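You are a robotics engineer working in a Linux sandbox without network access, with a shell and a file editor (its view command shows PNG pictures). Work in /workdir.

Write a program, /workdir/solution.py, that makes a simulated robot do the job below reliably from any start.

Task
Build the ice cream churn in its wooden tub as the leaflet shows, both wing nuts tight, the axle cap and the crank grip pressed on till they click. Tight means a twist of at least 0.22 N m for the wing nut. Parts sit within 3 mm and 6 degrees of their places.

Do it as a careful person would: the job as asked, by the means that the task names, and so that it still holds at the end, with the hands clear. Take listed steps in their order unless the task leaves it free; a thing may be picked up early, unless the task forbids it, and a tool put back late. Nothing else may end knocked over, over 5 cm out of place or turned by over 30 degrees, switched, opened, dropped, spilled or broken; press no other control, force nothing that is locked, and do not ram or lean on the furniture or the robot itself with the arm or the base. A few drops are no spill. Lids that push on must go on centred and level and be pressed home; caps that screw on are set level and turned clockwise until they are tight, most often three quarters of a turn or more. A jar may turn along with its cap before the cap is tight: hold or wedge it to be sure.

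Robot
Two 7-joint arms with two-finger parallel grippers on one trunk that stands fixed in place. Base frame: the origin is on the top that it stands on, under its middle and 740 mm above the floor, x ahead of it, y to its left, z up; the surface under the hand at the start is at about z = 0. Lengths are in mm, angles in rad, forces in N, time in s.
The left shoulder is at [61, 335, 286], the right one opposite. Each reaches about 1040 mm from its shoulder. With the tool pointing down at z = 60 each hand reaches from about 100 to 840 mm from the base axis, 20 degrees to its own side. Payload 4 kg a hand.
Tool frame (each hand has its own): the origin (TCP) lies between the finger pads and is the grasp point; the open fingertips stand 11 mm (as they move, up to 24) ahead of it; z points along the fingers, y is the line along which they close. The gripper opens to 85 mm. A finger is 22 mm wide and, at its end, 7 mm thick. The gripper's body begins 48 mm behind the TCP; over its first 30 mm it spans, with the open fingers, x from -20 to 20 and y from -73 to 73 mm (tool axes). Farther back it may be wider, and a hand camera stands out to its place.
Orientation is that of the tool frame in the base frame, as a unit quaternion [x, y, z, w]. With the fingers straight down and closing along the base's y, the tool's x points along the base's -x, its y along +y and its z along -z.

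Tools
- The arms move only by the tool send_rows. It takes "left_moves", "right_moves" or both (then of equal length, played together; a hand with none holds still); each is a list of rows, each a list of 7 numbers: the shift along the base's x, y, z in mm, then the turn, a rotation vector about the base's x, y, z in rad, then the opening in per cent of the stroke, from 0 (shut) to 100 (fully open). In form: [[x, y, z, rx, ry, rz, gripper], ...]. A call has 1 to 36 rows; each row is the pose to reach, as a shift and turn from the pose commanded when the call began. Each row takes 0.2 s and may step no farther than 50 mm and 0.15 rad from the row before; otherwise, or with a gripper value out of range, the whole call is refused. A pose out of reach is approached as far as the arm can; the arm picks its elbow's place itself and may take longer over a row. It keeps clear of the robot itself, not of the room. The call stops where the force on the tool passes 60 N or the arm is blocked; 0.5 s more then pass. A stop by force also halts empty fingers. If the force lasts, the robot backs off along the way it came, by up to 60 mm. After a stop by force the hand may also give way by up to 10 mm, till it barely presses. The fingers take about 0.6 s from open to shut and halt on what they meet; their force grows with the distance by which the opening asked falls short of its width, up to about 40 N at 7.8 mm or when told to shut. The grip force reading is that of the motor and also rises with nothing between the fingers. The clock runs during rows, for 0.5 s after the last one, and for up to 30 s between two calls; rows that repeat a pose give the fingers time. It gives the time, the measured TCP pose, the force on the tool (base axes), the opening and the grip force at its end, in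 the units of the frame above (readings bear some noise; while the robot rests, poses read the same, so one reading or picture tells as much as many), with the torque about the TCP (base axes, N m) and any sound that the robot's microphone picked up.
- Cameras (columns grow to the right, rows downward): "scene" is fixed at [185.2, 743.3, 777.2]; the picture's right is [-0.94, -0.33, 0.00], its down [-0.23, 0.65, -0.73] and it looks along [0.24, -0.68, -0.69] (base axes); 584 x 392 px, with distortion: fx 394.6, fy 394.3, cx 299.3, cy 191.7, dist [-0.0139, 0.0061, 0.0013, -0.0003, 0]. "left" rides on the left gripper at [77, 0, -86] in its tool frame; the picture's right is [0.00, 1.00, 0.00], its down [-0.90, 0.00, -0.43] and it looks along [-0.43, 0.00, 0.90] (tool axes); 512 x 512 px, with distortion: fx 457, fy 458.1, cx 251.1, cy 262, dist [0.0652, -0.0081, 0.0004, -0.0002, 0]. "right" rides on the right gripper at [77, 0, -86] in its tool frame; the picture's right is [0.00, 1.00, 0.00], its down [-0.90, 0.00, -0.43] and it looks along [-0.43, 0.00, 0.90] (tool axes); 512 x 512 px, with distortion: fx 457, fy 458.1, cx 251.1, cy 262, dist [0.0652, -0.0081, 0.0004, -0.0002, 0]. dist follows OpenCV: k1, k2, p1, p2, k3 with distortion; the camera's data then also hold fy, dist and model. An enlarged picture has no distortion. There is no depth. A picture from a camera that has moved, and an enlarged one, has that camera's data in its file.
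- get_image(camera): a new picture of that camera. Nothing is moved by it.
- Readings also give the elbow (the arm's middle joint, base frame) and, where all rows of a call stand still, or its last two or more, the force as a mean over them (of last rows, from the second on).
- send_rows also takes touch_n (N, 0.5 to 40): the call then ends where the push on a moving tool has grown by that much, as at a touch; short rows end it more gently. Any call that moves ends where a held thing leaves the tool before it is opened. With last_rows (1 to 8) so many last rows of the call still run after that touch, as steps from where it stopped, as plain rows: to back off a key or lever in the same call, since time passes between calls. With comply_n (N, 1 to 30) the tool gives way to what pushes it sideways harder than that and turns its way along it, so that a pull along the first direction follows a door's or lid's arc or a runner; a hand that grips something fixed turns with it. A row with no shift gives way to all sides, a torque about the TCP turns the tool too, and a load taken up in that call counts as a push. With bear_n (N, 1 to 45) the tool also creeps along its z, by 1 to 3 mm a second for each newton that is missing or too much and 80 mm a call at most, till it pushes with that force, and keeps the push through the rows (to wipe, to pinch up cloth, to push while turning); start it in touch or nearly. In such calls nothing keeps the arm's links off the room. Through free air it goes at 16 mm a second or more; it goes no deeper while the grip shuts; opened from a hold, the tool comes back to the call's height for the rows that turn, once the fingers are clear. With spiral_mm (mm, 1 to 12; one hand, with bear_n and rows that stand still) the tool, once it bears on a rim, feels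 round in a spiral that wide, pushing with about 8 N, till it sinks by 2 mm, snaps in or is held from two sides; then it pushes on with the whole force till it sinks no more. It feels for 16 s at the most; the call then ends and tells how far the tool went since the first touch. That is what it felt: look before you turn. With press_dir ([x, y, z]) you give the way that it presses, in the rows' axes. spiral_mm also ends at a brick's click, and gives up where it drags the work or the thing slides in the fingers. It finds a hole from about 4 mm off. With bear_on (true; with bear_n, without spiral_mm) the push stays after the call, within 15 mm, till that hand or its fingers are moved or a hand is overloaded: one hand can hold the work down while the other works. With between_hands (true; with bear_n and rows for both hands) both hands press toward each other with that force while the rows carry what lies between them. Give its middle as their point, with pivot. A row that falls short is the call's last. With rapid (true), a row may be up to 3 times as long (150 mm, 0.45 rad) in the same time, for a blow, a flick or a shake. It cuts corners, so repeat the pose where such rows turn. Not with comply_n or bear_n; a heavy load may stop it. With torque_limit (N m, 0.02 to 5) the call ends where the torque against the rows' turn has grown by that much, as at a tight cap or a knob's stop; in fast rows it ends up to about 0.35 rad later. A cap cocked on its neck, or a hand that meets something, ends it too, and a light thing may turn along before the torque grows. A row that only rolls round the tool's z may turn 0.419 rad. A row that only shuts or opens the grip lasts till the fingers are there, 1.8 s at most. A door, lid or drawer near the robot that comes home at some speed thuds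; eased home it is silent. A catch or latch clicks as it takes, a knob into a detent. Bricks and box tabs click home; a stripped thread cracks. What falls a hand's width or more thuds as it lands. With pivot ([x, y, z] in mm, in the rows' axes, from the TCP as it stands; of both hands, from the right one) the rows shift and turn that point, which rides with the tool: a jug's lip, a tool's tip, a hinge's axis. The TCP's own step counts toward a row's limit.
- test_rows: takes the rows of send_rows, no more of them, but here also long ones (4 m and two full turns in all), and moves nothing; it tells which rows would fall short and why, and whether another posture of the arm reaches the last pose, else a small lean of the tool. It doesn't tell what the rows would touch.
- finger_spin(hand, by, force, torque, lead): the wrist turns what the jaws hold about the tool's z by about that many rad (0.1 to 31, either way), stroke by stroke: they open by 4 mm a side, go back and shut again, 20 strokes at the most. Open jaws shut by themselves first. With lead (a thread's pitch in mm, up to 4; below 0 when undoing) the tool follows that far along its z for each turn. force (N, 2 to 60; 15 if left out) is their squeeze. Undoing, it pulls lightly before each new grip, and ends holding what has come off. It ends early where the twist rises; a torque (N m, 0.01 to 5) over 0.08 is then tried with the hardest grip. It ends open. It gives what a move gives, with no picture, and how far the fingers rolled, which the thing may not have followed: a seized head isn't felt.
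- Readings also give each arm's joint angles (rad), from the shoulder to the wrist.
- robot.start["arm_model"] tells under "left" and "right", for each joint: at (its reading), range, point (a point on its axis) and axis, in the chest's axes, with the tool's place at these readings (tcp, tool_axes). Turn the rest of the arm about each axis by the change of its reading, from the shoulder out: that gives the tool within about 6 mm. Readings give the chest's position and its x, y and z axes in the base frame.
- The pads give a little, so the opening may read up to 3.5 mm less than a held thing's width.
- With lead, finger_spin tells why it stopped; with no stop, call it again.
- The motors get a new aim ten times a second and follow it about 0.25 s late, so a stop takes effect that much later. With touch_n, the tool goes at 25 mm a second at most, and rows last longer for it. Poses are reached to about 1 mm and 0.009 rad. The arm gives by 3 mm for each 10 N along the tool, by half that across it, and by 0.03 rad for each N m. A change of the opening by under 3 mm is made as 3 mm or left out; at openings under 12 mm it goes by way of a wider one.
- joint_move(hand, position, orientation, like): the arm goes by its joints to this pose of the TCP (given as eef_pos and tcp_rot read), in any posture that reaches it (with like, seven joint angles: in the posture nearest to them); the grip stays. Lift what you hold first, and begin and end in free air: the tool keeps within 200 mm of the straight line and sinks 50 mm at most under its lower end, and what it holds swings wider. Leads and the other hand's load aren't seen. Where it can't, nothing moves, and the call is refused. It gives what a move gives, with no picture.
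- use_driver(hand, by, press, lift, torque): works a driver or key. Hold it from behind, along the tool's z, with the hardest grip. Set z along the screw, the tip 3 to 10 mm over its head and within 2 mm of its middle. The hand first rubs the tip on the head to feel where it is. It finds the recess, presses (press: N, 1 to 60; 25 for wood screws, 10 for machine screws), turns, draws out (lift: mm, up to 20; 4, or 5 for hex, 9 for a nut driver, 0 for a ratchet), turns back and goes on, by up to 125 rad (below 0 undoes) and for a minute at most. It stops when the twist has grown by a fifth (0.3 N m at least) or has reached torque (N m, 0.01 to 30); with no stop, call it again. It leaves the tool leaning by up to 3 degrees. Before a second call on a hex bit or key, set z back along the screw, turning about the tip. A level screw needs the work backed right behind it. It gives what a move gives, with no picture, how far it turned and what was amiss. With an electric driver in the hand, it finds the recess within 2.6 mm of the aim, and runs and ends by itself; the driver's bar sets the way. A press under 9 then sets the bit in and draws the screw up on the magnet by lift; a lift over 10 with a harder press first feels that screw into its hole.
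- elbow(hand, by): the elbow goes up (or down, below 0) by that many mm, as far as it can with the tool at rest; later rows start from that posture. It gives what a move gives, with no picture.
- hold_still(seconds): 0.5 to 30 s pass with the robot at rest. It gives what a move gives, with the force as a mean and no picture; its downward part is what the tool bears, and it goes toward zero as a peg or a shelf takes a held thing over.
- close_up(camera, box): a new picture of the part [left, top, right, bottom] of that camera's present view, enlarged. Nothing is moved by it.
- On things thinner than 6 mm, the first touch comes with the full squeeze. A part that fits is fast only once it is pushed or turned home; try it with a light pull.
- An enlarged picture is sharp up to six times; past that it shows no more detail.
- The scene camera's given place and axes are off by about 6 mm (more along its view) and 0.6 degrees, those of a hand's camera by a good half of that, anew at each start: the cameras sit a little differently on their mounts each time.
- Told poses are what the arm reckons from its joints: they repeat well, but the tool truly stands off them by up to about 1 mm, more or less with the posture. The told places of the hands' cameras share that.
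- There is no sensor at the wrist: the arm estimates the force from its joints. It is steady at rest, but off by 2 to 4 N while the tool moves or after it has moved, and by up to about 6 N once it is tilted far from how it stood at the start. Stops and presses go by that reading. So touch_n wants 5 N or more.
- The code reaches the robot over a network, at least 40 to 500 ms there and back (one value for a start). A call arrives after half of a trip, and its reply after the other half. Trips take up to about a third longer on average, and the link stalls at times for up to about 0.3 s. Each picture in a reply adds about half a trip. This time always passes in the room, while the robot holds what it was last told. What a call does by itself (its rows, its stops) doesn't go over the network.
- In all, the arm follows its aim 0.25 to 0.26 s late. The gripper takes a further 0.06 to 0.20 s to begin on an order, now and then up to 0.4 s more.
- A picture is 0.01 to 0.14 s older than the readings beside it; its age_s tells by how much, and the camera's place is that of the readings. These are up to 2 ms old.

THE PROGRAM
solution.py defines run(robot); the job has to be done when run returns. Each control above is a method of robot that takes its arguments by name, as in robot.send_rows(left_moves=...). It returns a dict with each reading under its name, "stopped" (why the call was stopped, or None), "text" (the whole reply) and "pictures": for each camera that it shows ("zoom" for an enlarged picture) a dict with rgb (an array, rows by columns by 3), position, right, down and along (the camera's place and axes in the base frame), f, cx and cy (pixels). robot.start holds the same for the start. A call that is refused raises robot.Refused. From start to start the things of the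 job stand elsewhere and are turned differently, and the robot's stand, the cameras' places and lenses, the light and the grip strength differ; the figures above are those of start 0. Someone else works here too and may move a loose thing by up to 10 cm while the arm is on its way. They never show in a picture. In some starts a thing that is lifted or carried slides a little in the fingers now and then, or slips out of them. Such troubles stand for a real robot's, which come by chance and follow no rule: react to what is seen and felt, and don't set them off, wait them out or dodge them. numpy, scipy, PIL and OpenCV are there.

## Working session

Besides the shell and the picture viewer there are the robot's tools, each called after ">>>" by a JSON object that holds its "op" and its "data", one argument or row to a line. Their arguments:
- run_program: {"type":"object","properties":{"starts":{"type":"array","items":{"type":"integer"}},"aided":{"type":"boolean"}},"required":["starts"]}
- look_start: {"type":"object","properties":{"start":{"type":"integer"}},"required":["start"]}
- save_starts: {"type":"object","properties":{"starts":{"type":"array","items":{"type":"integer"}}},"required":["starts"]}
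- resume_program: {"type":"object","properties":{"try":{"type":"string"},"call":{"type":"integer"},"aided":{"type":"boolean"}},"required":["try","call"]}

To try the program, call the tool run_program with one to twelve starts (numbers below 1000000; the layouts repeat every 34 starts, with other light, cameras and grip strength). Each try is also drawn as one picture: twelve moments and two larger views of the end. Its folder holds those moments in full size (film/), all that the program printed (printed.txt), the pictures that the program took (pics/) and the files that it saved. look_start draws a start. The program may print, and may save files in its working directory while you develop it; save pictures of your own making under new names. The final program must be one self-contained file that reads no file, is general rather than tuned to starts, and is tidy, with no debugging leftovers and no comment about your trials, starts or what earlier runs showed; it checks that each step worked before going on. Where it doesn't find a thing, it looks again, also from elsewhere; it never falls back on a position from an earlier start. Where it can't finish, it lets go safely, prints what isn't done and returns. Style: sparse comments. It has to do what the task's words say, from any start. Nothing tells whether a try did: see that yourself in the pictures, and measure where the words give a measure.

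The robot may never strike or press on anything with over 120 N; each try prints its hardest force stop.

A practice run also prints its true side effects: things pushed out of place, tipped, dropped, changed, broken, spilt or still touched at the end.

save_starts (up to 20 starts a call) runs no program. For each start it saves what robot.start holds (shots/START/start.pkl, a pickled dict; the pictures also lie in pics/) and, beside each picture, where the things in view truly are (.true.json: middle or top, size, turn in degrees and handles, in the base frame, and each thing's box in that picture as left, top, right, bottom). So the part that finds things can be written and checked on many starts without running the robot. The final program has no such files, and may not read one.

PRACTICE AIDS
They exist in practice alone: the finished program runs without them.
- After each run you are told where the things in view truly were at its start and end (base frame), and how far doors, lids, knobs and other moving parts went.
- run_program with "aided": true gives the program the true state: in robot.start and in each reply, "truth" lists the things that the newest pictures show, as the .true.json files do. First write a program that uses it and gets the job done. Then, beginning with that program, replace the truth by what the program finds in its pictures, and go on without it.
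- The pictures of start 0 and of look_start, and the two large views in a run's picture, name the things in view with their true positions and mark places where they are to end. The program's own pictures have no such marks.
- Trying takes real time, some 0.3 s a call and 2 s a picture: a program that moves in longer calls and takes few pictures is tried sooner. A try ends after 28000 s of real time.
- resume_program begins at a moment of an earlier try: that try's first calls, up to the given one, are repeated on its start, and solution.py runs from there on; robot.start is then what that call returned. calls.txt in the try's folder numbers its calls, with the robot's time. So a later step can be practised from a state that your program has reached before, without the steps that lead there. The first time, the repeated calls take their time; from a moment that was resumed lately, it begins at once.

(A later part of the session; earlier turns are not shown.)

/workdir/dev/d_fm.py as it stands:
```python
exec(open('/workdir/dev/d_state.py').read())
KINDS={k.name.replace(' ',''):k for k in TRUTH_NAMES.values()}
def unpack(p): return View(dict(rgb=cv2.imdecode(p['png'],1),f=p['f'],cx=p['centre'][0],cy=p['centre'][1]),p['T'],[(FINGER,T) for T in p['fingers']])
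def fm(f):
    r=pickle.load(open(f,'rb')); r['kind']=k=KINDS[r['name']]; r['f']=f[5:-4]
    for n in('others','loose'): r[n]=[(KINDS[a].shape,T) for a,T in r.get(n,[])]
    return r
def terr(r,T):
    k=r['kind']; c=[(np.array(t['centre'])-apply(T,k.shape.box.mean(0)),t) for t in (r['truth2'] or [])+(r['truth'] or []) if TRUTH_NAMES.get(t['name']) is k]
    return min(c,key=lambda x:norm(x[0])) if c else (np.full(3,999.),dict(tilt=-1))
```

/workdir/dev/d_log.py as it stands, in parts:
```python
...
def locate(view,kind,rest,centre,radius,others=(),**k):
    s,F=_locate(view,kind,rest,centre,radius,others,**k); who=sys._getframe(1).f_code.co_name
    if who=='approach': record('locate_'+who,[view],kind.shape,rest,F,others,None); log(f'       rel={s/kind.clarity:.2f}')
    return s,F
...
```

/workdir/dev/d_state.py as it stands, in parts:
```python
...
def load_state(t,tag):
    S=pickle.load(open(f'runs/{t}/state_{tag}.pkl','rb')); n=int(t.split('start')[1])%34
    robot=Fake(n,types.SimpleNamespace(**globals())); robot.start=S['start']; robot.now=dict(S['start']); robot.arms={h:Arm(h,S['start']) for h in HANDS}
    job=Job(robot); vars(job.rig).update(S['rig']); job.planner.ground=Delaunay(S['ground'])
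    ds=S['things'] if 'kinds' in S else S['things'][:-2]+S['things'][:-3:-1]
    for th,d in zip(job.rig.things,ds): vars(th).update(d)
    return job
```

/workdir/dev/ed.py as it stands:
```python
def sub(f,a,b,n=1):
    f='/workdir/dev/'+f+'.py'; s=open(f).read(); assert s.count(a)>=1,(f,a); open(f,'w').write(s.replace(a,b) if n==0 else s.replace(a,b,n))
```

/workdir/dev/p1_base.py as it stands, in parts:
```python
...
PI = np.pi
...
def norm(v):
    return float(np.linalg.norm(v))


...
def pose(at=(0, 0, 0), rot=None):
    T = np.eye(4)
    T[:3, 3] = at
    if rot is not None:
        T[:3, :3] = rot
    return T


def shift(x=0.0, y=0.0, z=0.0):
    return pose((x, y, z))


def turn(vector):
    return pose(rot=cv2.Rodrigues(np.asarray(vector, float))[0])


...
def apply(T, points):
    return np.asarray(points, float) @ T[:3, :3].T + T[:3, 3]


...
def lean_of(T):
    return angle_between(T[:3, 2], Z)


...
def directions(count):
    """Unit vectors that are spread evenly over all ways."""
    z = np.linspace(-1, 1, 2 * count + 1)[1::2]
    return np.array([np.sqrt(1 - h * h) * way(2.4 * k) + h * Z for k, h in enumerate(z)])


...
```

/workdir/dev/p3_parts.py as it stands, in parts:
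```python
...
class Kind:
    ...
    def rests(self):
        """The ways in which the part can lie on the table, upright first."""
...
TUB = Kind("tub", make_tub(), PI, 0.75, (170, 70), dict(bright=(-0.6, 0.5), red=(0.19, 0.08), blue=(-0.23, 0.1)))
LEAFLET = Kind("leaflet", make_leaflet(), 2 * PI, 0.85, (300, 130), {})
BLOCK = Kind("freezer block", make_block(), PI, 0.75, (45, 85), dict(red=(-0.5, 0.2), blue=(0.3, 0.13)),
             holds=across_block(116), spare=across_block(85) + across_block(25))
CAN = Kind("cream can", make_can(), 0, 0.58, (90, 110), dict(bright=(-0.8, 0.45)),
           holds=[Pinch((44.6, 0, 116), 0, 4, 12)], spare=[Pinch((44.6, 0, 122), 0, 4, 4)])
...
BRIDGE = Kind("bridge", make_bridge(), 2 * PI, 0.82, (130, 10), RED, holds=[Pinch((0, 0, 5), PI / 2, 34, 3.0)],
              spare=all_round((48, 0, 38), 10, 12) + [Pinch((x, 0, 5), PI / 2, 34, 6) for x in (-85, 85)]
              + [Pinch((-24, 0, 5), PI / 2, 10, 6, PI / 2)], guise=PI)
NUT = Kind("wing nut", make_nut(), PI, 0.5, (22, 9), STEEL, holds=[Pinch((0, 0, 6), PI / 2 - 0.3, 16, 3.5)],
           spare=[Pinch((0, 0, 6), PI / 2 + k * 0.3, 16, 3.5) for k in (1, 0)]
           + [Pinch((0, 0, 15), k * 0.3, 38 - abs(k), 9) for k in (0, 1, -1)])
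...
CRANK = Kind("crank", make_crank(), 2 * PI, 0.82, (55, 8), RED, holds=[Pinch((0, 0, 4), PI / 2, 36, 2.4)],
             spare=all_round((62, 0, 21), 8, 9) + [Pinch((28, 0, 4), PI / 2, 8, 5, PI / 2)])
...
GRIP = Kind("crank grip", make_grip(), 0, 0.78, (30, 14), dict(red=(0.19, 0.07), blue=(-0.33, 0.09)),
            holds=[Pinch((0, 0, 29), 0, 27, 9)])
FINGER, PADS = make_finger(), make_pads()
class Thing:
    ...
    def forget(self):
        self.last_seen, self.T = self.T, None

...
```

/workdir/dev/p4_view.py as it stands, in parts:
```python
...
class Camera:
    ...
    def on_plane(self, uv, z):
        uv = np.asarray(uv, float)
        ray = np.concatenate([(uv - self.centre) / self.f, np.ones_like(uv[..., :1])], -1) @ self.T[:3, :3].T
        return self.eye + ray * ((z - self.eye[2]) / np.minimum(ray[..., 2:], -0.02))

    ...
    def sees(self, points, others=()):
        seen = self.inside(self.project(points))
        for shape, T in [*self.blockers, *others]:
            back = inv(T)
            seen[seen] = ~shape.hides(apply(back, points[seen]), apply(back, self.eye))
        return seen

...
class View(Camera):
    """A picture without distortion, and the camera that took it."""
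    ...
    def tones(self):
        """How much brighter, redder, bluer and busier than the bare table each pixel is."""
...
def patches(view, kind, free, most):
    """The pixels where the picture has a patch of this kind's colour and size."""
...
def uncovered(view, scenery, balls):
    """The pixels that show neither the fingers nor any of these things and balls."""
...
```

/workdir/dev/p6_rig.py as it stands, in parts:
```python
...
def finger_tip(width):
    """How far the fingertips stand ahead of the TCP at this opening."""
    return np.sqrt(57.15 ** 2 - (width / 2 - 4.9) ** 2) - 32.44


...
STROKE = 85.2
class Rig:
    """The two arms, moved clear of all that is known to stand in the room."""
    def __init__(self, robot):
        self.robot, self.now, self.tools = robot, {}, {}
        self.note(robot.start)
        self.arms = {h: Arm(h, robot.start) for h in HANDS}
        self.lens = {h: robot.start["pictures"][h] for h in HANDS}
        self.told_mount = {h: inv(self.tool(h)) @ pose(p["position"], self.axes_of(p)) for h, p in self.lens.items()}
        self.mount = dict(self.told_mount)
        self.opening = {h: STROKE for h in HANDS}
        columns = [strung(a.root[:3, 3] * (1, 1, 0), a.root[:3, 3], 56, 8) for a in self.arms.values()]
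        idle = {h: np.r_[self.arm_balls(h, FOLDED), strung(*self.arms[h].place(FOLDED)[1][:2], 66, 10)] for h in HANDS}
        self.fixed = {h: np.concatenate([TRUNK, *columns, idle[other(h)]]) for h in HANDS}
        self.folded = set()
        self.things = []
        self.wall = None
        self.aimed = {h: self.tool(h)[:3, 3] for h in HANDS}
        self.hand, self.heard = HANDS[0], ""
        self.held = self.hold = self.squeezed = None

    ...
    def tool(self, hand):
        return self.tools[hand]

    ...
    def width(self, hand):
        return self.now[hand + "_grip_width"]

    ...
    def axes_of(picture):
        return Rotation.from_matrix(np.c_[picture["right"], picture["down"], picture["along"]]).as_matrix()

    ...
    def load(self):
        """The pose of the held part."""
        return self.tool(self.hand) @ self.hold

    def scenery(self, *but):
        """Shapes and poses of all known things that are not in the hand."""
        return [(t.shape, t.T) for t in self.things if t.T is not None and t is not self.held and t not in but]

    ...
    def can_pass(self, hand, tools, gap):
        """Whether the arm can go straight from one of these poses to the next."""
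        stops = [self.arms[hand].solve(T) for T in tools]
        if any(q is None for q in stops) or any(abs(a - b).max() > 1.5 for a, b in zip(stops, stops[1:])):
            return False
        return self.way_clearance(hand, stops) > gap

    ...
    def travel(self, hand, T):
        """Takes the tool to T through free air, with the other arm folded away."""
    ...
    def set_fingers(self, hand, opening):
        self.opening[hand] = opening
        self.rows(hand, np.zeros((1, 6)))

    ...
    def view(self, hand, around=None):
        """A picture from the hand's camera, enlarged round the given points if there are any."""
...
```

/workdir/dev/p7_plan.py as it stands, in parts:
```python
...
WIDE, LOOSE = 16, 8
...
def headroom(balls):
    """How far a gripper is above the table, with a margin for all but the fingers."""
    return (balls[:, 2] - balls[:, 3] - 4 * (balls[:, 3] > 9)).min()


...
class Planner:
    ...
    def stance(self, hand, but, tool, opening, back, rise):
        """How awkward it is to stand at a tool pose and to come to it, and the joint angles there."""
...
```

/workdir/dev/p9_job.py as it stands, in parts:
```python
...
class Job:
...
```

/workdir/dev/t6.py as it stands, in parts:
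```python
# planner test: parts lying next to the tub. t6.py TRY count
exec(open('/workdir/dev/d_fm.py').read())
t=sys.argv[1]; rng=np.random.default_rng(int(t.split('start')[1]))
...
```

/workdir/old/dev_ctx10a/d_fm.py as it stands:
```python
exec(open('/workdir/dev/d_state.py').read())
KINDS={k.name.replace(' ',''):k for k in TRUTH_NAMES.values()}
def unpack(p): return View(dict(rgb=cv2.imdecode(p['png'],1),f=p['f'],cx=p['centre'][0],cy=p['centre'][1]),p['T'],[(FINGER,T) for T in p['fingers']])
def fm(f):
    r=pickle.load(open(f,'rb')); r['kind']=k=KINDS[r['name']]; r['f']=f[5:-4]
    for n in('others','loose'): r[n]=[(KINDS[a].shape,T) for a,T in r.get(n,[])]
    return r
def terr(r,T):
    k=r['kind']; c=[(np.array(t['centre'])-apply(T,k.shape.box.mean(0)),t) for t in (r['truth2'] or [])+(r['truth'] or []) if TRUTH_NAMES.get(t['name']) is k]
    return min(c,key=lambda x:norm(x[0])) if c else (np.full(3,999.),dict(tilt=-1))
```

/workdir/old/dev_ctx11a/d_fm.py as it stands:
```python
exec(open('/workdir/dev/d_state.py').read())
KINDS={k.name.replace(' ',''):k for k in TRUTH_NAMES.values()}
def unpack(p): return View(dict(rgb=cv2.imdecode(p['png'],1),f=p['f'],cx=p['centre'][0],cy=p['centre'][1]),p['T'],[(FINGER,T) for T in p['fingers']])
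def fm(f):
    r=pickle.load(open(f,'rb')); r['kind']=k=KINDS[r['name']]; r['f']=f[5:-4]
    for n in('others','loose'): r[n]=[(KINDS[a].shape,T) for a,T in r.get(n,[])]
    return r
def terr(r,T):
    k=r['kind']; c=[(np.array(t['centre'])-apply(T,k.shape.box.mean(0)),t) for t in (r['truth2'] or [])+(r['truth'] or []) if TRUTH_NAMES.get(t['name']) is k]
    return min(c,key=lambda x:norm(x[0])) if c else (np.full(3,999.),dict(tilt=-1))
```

```bash
cd /workdir; cat dev/d_state.py; cat > /tmp/c1.py <<'E'
import os,sys,glob,json; os.chdir('/workdir')
exec(open('/workdir/dev/d_fm.py').read())
job=load_state('039_start8',2); rig=job.rig
can=[p for p in job.scout.parts if p.kind is CAN][0]; can.forget()
others=rig.scenery()
def wide(f):
    p=json.load(open(f)); p['rgb']=cv2.imread(f[:-5]+'.png')[...,::-1].copy(); h=f.split('_')[-1][:-5]
    told=pose(p['position'],Rig.axes_of(p)); tool=told@inv(rig.told_mount[h]); rig.hand=h
    return h,View(p,tool@rig.mount[h],[(FINGER,tool@turn(Z*a)@shift(0,42.6,finger_tip(85.2))) for a in (0,PI)])
kind=CAN; rests=kind.rests
print([round(np.degrees(lean_of(r))) for r in rests])
for f in sorted(glob.glob('runs/039_start8/pics/*_[lr]*.json')):
    n=int(os.path.basename(f)[:3])
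    if n<229: continue
    true=np.array([754,-203,46.]) if n<330 else np.array([806,-149,46.]) if n<451 else np.array([876,-134,46.])
    h,v=wide(f)
    if v.sees(true+40*directions(20),others).mean()<0.8: continue
    heights=[min(kind.blob[1],0.7*apply(rest,kind.shape.sparse)[:,2].max()) for rest in rests]
    uvs=patches(v,kind,uncovered(v,others,rig.fixed[h]),3)
    out=[]
    for uv in uvs:
        c=v.on_plane(uv,heights[2]); d=norm((c-true)[:2])
        if d>110: continue
        r=[locate(v,kind,rests[2],c,rad,others) for rad in (23,40,55)]
        out.append(f'd={d:.0f} '+' '.join(f'{s:.2f}/{norm(apply(T,kind.shape.middle)-true):.0f}' for s,T in r))
    print(n,h,len(uvs),' | '.join(out),flush=True)
E
python3 /tmp/c1.py
```

```text
import os,types; os.chdir('/workdir'); exec(open('dev/d_data.py').read())
from fake import Fake
def load_state(t,tag):
    S=pickle.load(open(f'runs/{t}/state_{tag}.pkl','rb')); n=int(t.split('start')[1])%34
    robot=Fake(n,types.SimpleNamespace(**globals())); robot.start=S['start']; robot.now=dict(S['start']); robot.arms={h:Arm(h,S['start']) for h in HANDS}
    job=Job(robot); vars(job.rig).update(S['rig']); job.planner.ground=Delaunay(S['ground'])
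    ds=S['things'] if 'kinds' in S else S['things'][:-2]+S['things'][:-3:-1]
    for th,d in zip(job.rig.things,ds): vars(th).update(d)
    return job
[0, 180, 90]
286 right 3 d=69 0.43/48 0.48/49 0.48/47
305 right 3 d=84 0.13/93 0.27/48 0.28/57
331 left 3 d=88 0.36/80 0.36/77 0.35/88
381 right 3 d=63 0.26/62 0.25/61 0.29/31
386 right 3 
407 right 3 d=57 0.52/42 0.53/17 0.53/17
429 right 3 d=95 0.11/66 0.14/139 0.17/118
456 left 3 
471 left 3 d=63 0.44/48 0.53/85 0.53/84
478 right 3 d=81 0.40/92 0.34/81 0.73/80
507 right 3 d=56 0.42/60 0.42/60 0.42/58
511 right 3 
544 right 3 d=67 0.50/43 0.38/46 0.45/45
557 right 3 d=87 0.08/82 0.02/124 0.25/42 | d=75 0.32/56 0.36/58 0.36/58
571 right 3 d=64 0.25/48 0.43/25 0.67/5
590 left 3 d=78 0.22/71 0.31/52 0.35/43
```

```bash
cd /workdir; sed -n '225,252p' runs/039_start8/calls.txt | tr '\n' ';'; echo; ls runs/039_start8/pics | grep json | sed -n '98,125p' | tr '\n' ' '; tail -3 runs/039_start8/calls.txt; ls runs/039_start8/pics | tail -2
```

```text
225 459.2 s send_rows;226 460.6 s send_rows;227 462.6 s send_rows;228 466.6 s joint_move;229 466.9 s get_image;230 474.1 s joint_move;231 474.4 s get_image;232 481.5 s joint_move;233 483.1 s send_rows;234 483.4 s get_image;235 487.2 s joint_move;236 487.5 s get_image;237 490.0 s joint_move;238 490.3 s get_image;239 494.2 s joint_move;240 494.5 s close_up;241 498.4 s joint_move;242 498.6 s close_up;243 501.1 s joint_move;244 501.4 s close_up;245 508.5 s joint_move;246 508.8 s get_image;247 509.8 s close_up;248 512.7 s joint_move;249 513.0 s get_image;250 516.0 s joint_move;251 516.3 s get_image;252 517.2 s close_up;
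233_zoom.json 234_right.json 237_zoom.json 243_zoom.json 247_right.json 250_right.json 252_right.json 255_zoom.json 257_zoom.json 261_zoom.json 268_right.json 270_right.json 273_right.json 276_right.json 278_right.json 280_zoom.json 282_zoom.json 284_zoom.json 286_right.json 287_zoom.json 290_right.json 292_right.json 293_zoom.json 295_right.json 297_right.json 299_right.json 305_right.json 307_right.json 549 1094.8 s send_rows
550 1097.8 s joint_move
551 1100.6 s joint_move
601_zoom.json
601_zoom.png
```

```bash
cd /workdir; python3 - <<'E'
s=open('/tmp/c1.py').read()
s=s.replace("for f in sorted(glob.glob('runs/039_start8/pics/*_[lr]*.json')):\n    n=int(os.path.basename(f)[:3])\n","calls=[int(l.split()[0]) for l in open('runs/039_start8/calls.txt') if 'get_image' in l or 'close_up' in l]\nfs=sorted(glob.glob('runs/039_start8/pics/*.json'))[3:]; print(len(calls),len(fs))\nfor n,f in zip(calls,fs):\n    if 'zoom' in f: continue\n")
s=s.replace("print(n,h,","print(n,os.path.basename(f),")
open('/tmp/c1.py','w').write(s)
E
python3 /tmp/c1.py
```

```text
[0, 180, 90]
254 254
246 286_right.json 3 d=69 0.43/48 0.48/49 0.48/47
263 305_right.json 3 d=84 0.13/93 0.27/48 0.28/57
288 331_left.json 3 d=60 0.36/52 0.36/52 0.35/53 | d=73 0.41/60 0.40/60 0.71/6
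304 348_left.json 3 d=79 0.09/81 0.18/114 0.31/45
307 351_left.json 3 d=77 0.08/77 0.22/46 0.28/44
335 381_right.json 3 d=63 0.26/62 0.25/61 0.29/31
340 386_right.json 3 
360 407_right.json 3 d=57 0.52/42 0.53/17 0.53/17
381 429_right.json 3 d=95 0.11/66 0.14/139 0.17/118
407 456_left.json 3 d=81 0.21/53 0.24/40 0.34/28
421 471_left.json 3 d=57 0.44/71 0.53/47 0.53/47 | d=75 0.31/73 0.34/77 0.36/76
428 478_right.json 3 d=64 0.40/65 0.34/42 0.73/8 | d=81 0.18/56 0.24/38 0.37/12
456 507_right.json 3 d=56 0.42/60 0.42/60 0.42/58
459 511_right.json 3 
491 544_right.json 3 d=67 0.50/43 0.38/46 0.45/45
504 557_right.json 3 d=87 0.08/82 0.02/124 0.25/42 | d=75 0.32/56 0.36/58 0.36/58
517 571_right.json 3 d=64 0.25/48 0.43/25 0.67/5
536 590_left.json 3 d=78 0.22/71 0.31/52 0.35/43
```

```bash
cd /workdir/runs/039_start8/pics; python3 -c "
import cv2,numpy as np
ims=[cv2.imread(f) for f in ('286_right.png','381_right.png','429_right.png','507_right.png','544_right.png','571_right.png')]
cv2.imwrite('/tmp/m.png',cv2.resize(np.vstack([np.hstack(ims[:3]),np.hstack(ims[3:])]),None,fx=0.75,fy=0.75,interpolation=cv2.INTER_AREA))"
```

```text
(no output)
```

View /tmp/m.png

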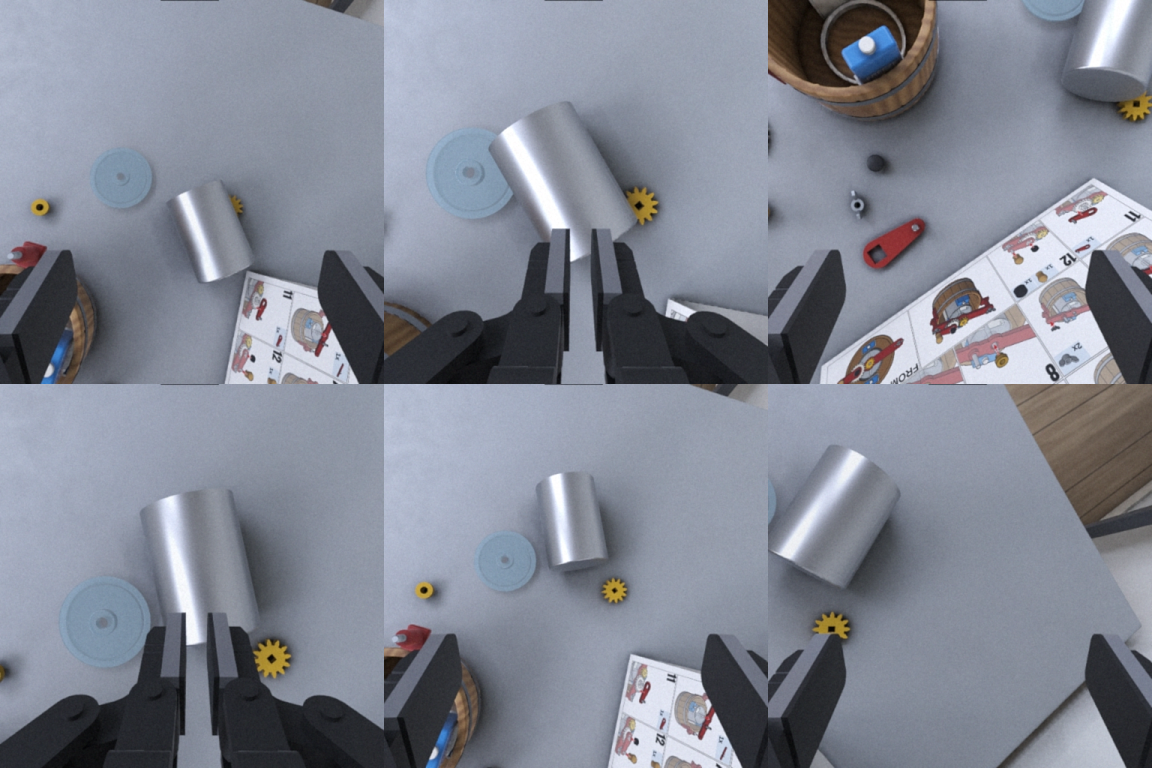

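```bash
cd /workdir; cat > /tmp/c2.py <<'E'
import os,sys,glob,json; os.chdir('/workdir')
exec(open('/workdir/dev/d_fm.py').read())
def wide(rig,f):
    p=json.load(open(f)); p['rgb']=cv2.imread(f[:-5]+'.png')[...,::-1].copy(); h=f.split('_')[-1][:-5]
    told=pose(p['position'],Rig.axes_of(p)); tool=told@inv(rig.told_mount[h]); rig.hand=h
    v=View(p,tool@rig.mount[h],[(FINGER,tool@turn(Z*a)@shift(0,42.6,finger_tip(85.2))) for a in (0,PI)])
    b=v.tones['bright']; v.tones['c1']=abs(b); v.tones['c2']=np.maximum(-b,2.4*b); v.tones['c3']=np.maximum(-b,1.6*b)
    return h,v
kind=CAN; rests=kind.rests; base={k:v for k,v in CAN.tones.items() if k!='bright'}
opts=['bright','c1','c3','c2']
def cand(v,o,others,h,z,true,rig):
    CAN.tones=dict(base,**{o:(-0.8 if o=='bright' else 0.8,0.45)})
    uvs=patches(v,kind,uncovered(v,others,rig.fixed[h]),5)
    d=[norm((v.on_plane(uv,z)-true)[:2]) for uv in uvs]
    return (int(np.argmin(d)),round(min(d)),v.on_plane(uvs[np.argmin(d)],z)) if d else (9,999,true)
if sys.argv[1]=='lying':
  job=load_state('039_start8',2); rig=job.rig
  can=[p for p in job.scout.parts if p.kind is CAN][0]; can.forget(); others=rig.scenery()
  calls=[int(l.split()[0]) for l in open('runs/039_start8/calls.txt') if 'get_image' in l or 'close_up' in l]
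  fs=sorted(glob.glob('runs/039_start8/pics/*.json'))[3:]
  for n,f in zip(calls,fs):
    if 'zoom' in f or n<229: continue
    true=np.array([754,-203,46.]) if n<330 else np.array([806,-149,46.]) if n<451 else np.array([876,-134,46.])
    h,v=wide(rig,f)
    if v.sees(true+40*directions(20),others).mean()<0.8: continue
    out=[]
    for o in opts:
        k,d,c=cand(v,o,others,h,64,true,rig); out.append(f'{k}:{d}')
        if o in('c1','c2'):
            r=[locate(v,kind,rests[2],c,rad,others) for rad in (23,36)]; out.append('('+' '.join(f'{s:.2f}/{norm(apply(T,kind.shape.middle)-true):.0f}' for s,T in r)+')')
    print(n,' '.join(out),flush=True)
else:
  for d in sorted(glob.glob('runs/03[0-9]_start*')):
    t=d[5:]
    if not os.path.exists(d+'/state_0.pkl') or not os.path.isdir(d+'/pics'): continue
    job=load_state(t,0); rig=job.rig; can=[p for p in job.scout.parts if p.kind is CAN][0]; true=can.middle
    others=[(x.shape,x.T) for x in rig.things if x.kind in(TUB,LEAFLET,BRIDGE,CRANK,BLOCK)]
    out=[]
    for f in [f for f in sorted(glob.glob(d+'/pics/*.json'))[3:] if 'zoom' not in f][5:9]:
        h,v=wide(rig,f)
        if v.sees(true+40*directions(20),others).mean()<0.8: continue
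        out.append(' '.join('%d:%d'%cand(v,o,others,h,90,true,rig)[:2] for o in opts))
    print(t,' | '.join(out),flush=True)
E
python3 /tmp/c2.py lying; python3 /tmp/c2.py up
```

```text
246 3:64 0:37 (0.37/59 0.62/5) 0:29 0:33 (0.61/7 0.62/5)
263 0:84 0:74 (0.20/43 0.25/48) 0:64 1:54 (0.20/43 0.57/8)
288 1:60 0:49 (0.24/32 0.40/51) 0:38 0:37 (0.71/7 0.71/7)
304 0:79 3:65 (0.06/52 0.16/26) 0:57 0:57 (0.12/42 0.29/45)
307 1:76 0:69 (0.11/46 0.24/40) 0:57 3:57 (0.22/42 0.28/44)
335 2:63 2:54 (0.27/34 0.29/29) 1:36 2:1 (0.56/7 0.56/7)
340 3:175 3:42 (0.21/20 0.56/8) 2:29 2:29 (0.56/8 0.55/4)
360 2:57 1:45 (0.23/40 0.68/7) 0:35 0:26 (0.72/7 0.54/17)
381 0:95 0:86 (0.14/62 0.16/51) 0:69 2:43 (0.23/23 0.52/8)
407 4:64 0:44 (0.35/15 0.73/7) 0:33 0:22 (0.72/5 0.72/5)
421 1:57 0:42 (0.24/16 0.76/6) 0:25 0:25 (0.76/6 0.78/6)
428 0:64 0:55 (0.25/29 0.29/20) 0:29 0:29 (0.73/8 0.78/4)
456 2:56 2:44 (0.43/62 0.41/60) 2:30 2:12 (0.46/8 0.47/6)
459 0:191 2:50 (0.18/51 0.23/48) 2:37 2:36 (0.23/38 0.45/5)
491 0:67 0:58 (0.44/46 0.49/44) 0:48 0:28 (0.63/8 0.64/6)
504 1:76 1:45 (0.31/55 0.60/9) 0:33 0:26 (0.60/9 0.60/9)
517 0:64 1:64 (0.25/48 0.41/32) 3:26 3:26 (0.67/5 0.67/5)
536 0:78 0:64 (0.25/42 0.29/36) 0:51 0:39 (0.55/7 0.72/7)
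030_start10 0:46 0:49 0:92 0:92 | 0:33 0:33 0:33 1:38
030_start11 0:32 0:36 0:41 1:57 | 0:18 0:18 1:18 1:28
030_start13 0:37 0:37 0:37 0:37
030_start2 0:31 0:31 1:37 1:47
030_start3 0:37 0:50 0:60 0:97 | 0:23 0:23 0:23 2:23
030_start4 0:19 0:19 0:19 0:19 | 0:18 0:18 0:18 1:18
030_start9 0:32 0:46 0:55 0:60 | 0:27 0:27 0:27 0:27
031_start10 0:47 0:50 0:94 1:55 | 0:32 0:36 0:36 1:36
031_start11 0:33 0:36 0:42 1:57 | 0:18 0:28 0:28 1:28
031_start13 0:30 0:30 0:30 0:30
031_start14 0:21 0:25 0:37 0:119 | 0:20 0:20 0:20 0:20
031_start2 0:28 0:28 1:37 1:45
031_start3 0:55 0:57 0:57 0:96 | 0:23 0:23 0:23 2:29
031_start4 0:20 0:20 0:20 0:20 | 0:18 0:18 0:18 1:18
031_start7 0:21 0:24 0:39 0:91
032_start15 0:20 0:24 0:46 2:61 | 0:25 0:25 1:25 1:25
032_start16 0:29 0:31 0:31 0:31
032_start17 0:40 0:51 0:51 0:53
032_start18 0:17 0:17 0:17 1:17 | 0:12 0:33 0:33 0:33
032_start19 0:23 0:23 0:29 0:29
032_start20 0:7 0:7 0:7 1:7
032_start21 0:25 0:25 0:24 0:24 | 0:51 0:51 0:51 0:51
032_start22 0:10 0:8 0:8 0:8
032_start23 0:25 0:25 0:31 0:48 | 0:17 0:17 0:17 0:17
032_start24 0:17 0:17 0:17 0:17
032_start25 0:27 0:27 0:27 0:62 | 0:23 0:23 0:23 1:23
032_start26 0:30 0:30 0:33 1:53 | 0:16 0:26 1:26 1:30
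034_start27 0:23 0:25 0:25 0:111 | 0:23 0:23 0:23 0:23
034_start28 0:27 0:34 0:41 0:56
034_start29 0:25 0:25 0:32 0:40 | 0:19 0:19 0:19 0:19
034_start30 0:31 0:31 0:31 1:31
035_start0 0:23 0:23 0:23 1:23
035_start31 0:23 0:23 0:23 1:23
035_start32 0:29 0:29 0:40 0:48
035_start33 0:29 0:29 1:29 2:29
036_start0 0:23 0:23 0:23 1:23
036_start1 0:23 0:23 0:23 1:23 | 0:23 0:23 0:23 0:32
036_start27 0:23 0:25 0:25 0:111 | 0:22 0:22 0:22 0:22
036_start28 0:26 0:33 0:40 0:55
036_start29 0:24 0:24 0:31 0:38 | 0:23 0:21 0:21 0:21
036_start30 0:32 0:32 0:32 1:32
036_start31 0:23 0:23 0:23 1:23
036_start32 0:26 0:30 0:37 0:54
036_start33 0:30 0:30 1:30 2:30
036_start5 0:19 0:19 0:19 0:19 | 0:18 0:26 0:26 0:26
036_start6 0:28 0:32 0:38 0:60 | 0:32 1:32 4:32 4:111
036_start8 4:40 4:49 2:61 3:61
039_start12 0:14 1:23 2:48 1:87
039_start17 0:32 0:32 0:52 0:54
039_start18 0:8 0:17 0:17 1:17 | 0:33 0:33 0:33 0:33
039_start24 0:18 0:18 0:18 0:18
039_start32 0:28 0:32 0:39 0:56
039_start5 0:20 0:20 0:20 0:20 | 0:18 0:18 0:26 0:26
039_start8 4:39 4:48 2:61 3:61 | 0:22 0:22 0:22 1:22
039_start9 0:33 0:42 0:56 0:62 | 0:27 0:27 0:27 0:27
```

```bash
cd /workdir; mkdir -p old/dev_ctx12a; cp dev/*.py old/dev_ctx12a/; cat > /tmp/e.py <<'E'
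from ed import sub
sub('p4_view','''        """How much brighter, redder, bluer and busier than the bare table each pixel is."""''','''        """How much brighter, redder, bluer, busier and shinier than the bare table each pixel is."""''')
sub('p4_view','''        return dict(bright=np.clip(bright, -0.95, 0.35), red=red, blue=blue, busy=busy)''','''        bright = np.clip(bright, -0.95, 0.35)
        return dict(bright=bright, red=red, blue=blue, busy=busy, shiny=np.maximum(-bright, 2.4 * bright))''')
sub('p4_view','''def patches(view, kind, free, most):
    """The pixels where the picture has a patch of this kind's colour and size."""
    like = np.exp(-0.5 * sum(((view.tones[name] - tone) / spread) ** 2 for name, (tone, spread) in kind.tones.items())) * free
''','''def patches(view, kind, tones, free, most):
    """The pixels where the picture has a patch of these tones and of this kind's size."""
    misses = [(view.tones[name] - tone) / spread for name, (tone, spread) in {**GREY, **tones}.items()]
    like = np.exp(-0.5 * np.square(misses).sum(0)) * free
''')
sub('p3_parts','''    tones: its colour against the table, each with how far it may stray.
''','''    tones: its colour against the table, each with how far it may stray; fallen: the same on its side, if that differs.
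''')
sub('p3_parts','''tones, holds=(), spare=(), guise=None):''','''tones, holds=(), spare=(), guise=None, fallen=None):''')
sub('p3_parts','''        self.tones = {"red": (0.01, 0.06), "blue": (-0.02, 0.07), **tones}
        self.holds, self.spare = list(holds), list(spare)''','''        self.tones, self.fallen, self.holds, self.spare = tones, fallen, list(holds), list(spare)''')
sub('p3_parts','''RED = dict(''','''GREY = dict(red=(0.01, 0.06), blue=(-0.02, 0.07))
RED = dict(''')
sub('p3_parts','''dict(bright=(-0.8, 0.45)),
''','''dict(bright=(-0.8, 0.45)), fallen=dict(shiny=(0.8, 0.45)),
''')
sub('p8_scout','patches(view, TUB, free, 4)','patches(view, TUB, TUB.tones, free, 4)')
sub('p8_scout','''            kind, others, places = part.kind, rig.scenery(), []
            rests = kind.rests if part.last_seen is not None or kind is GRIP else kind.rests[:1]
''','''            kind, others, lost, places = part.kind, rig.scenery(), part.last_seen is not None, []
            rests = kind.rests if lost or kind is GRIP else kind.rests[:1]
''')
sub('p8_scout','''            for uv in patches(view, kind, uncovered(view, others, rig.fixed[rig.hand]), 8 if kind is NUT else 3):
''','''            free = uncovered(view, others, rig.fixed[rig.hand])
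            looks = [kind.tones, kind.fallen] if lost and kind.fallen else [kind.tones]
            for uv in (uv for tones in looks for uv in patches(view, kind, tones, free, 8 if kind is NUT else 3)):
''')
sub('p8_scout','if part.last_seen is not None and score > 0.5','if lost and score > 0.5')
sub('p8_scout','''                if rig.can_pass(hand, [T], 20):
                    rig.travel(hand, T)
                    return True
''','''                if rig.can_pass(hand, [T], 20):
                    self.stand_at(hand, T)
                    return True
''')
sub('p8_scout','''    def look_down(self, target''','''    def stand_at(self, hand, tool):
        """Takes a hand to where it is to look from, and opens empty fingers so that they hide less."""
        self.rig.travel(hand, tool)
        if self.rig.opening[hand] < STROKE and not self.rig.held:
            self.rig.set_fingers(hand, STROKE)

    def look_from(self, hand, tool, around=None):
        self.stand_at(hand, tool)
        return self.rig.view(hand, around)

    def look_down(self, target''')
sub('p8_scout','''    def look_from(self, hand, tool, around=None):
        self.rig.travel(hand, tool)
        if self.rig.opening[hand] < STROKE:
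            self.rig.set_fingers(hand, STROKE)
        return self.rig.view(hand, around)

''','')
sub('p8_scout','''            if centre[2] < 80 and norm((centre - self.tub.T[:3, 3])[:2]) > 90:''','''            if norm((centre - self.tub.T[:3, 3])[:2]) > max(90, centre[2] + 10):''')
# slack
sub('p7_plan','''    def stance(self, hand, but, tool, opening, back, rise):''','''    def stance(self, hand, but, tool, opening, back, rise, slack=0.0):''')
sub('p7_plan','''        if gap < 1.5 or headroom(balls) < 0 or failures > 2:''','''        if min(gap - 1.5, headroom(balls)) < -slack or failures > 2:''')
sub('p7_plan','''    def takes(self, part, T''','''    def leaving(self, T):
        """The stance for leaving the held part at T; as it is held, it may fall a little short of what was planned."""
        rig = self.rig
        return self.stance(rig.hand, [rig.held], T @ inv(rig.hold), rig.width(rig.hand) + LOOSE, 24, 30, SLACK)

    def takes(self, part, T''')
sub('p7_plan','WIDE, LOOSE = 16, 8','WIDE, LOOSE, SLACK = 16, 8, 2')
sub('p9_job','''        stances = [(self.planner.stance(hand, [part], T @ inv(rig.hold), rig.width(hand) + LOOSE, 24, 30), T) for T in goals]
        costs = [(stance[0] + (T is not goals[0]), T) for stance, T in stances if stance]
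''','''        costs = [(stance[0] + (T is not goals[0]), T) for T in goals if (stance := self.planner.leaving(T))]
''')
sub('p9_job','''            if any(self.planner.stance(rig.hand, [part], T @ inv(rig.hold), rig.width(rig.hand) + LOOSE, 24, 30) for T in goals):''','''            if any(map(self.planner.leaving, goals)):''')
sub('p9_job','opening, 40, 15):','opening, 40, 15, SLACK):')
E
cd dev; PYTHONPATH=. python3 /tmp/e.py; grep -n "patches\|\.tones" *.py | grep -v "^p[0-9]" | cut -c1-150; cat build.sh; cat d_aid.py | tail -40
```

```text
#!/bin/bash
# usage: dev/build.sh [extra files appended]
cd /workdir; cat dev/p[0-9]*.py "$@" > solution.py; python3 -m py_compile solution.py && wc -l solution.py

import pickle, time
np.set_printoptions(precision=2,suppress=True,linewidth=200)
TRUTH_NAMES={'freezer block':BLOCK,'cream can':CAN,'churn paddle':PADDLE,'clear churn cover':COVER,'churn bridge':BRIDGE,'brass bush':BUSH,'small gear':SMALL_GEAR,'large gear':LARGE_GEAR,'crank arm':CRANK,'wing nut':NUT,'axle cap':CAP,'wooden crank grip':GRIP,'churn tub':TUB,'leaflet':LEAFLET}
def truth_pose(t):
    k=TRUTH_NAMES[t['name']]; R=turn(Z*np.radians(t['yaw']))
    if k is GRIP and t['tilt']>45: R=R@turn(-Y*np.radians(t['tilt']))
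    mid=k.shape.box.mean(0)
    if k is LEAFLET: mid=np.array([0,0,133])
    T=pose(t['centre'])@R@pose(-mid)
    if abs(t['foot_top_z'][0])<1 and t['tilt']<5: T[2,3]=0
    return k,T
def show(T): return np.r_[T[:3,3],np.degrees(rotvec(T))]
```

```bash
cd /workdir; sed -n '150,200p' dev/d_log.py; cat dev/resume.py
```

```text
Job.build=build
_cf=Job.crank_forward
def crank_forward(self): save(self,14); log('== 14 crank'); _cf(self)
Job.crank_forward=crank_forward
def run(robot):
    job,first=begin(robot); left=list(STEPS[(first or 0):globals().get('LAST',14)])
    try:
        if first is None: job.prepare()
        else:
            for p in job.scout.parts: p.fast=p.seat is not None
            job.scout.memory=job.scout.overview()
        job.complete(left)
        print('done'); log('== 20 done')
    except Trouble as t: report(t); print('gave up',job.left_to_do()[:2])
    except Exception: print(traceback.format_exc()[-900:]); log(traceback.format_exc())
    job.stand_back(); log('cpu',time.process_time())
import sys,pickle,base64,subprocess
t,tag=sys.argv[1:3]; raw=open(f'runs/{t}/state_{tag}.pkl','rb').read()
open('/tmp/state.py','w').write(f'\nSTATE={base64.b64encode(raw)!r}\nFIRST={int(tag)}\n')
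subprocess.run(['dev/build.sh','dev/d_aid.py','dev/d_log.py','/tmp/state.py',*sys.argv[3:]]); print('resume',t,'call',pickle.loads(raw)['n'])
```

```bash
cd /workdir; cat > /tmp/w.py <<'E'

WHICH=(CAN,); RATE=1.0; LAST=3
Job.crank_forward=lambda self: None
E
dev/build.sh dev/d_aid.py dev/d_log.py dev/d_slip.py /tmp/w.py
```

```text
2633 solution.py
```

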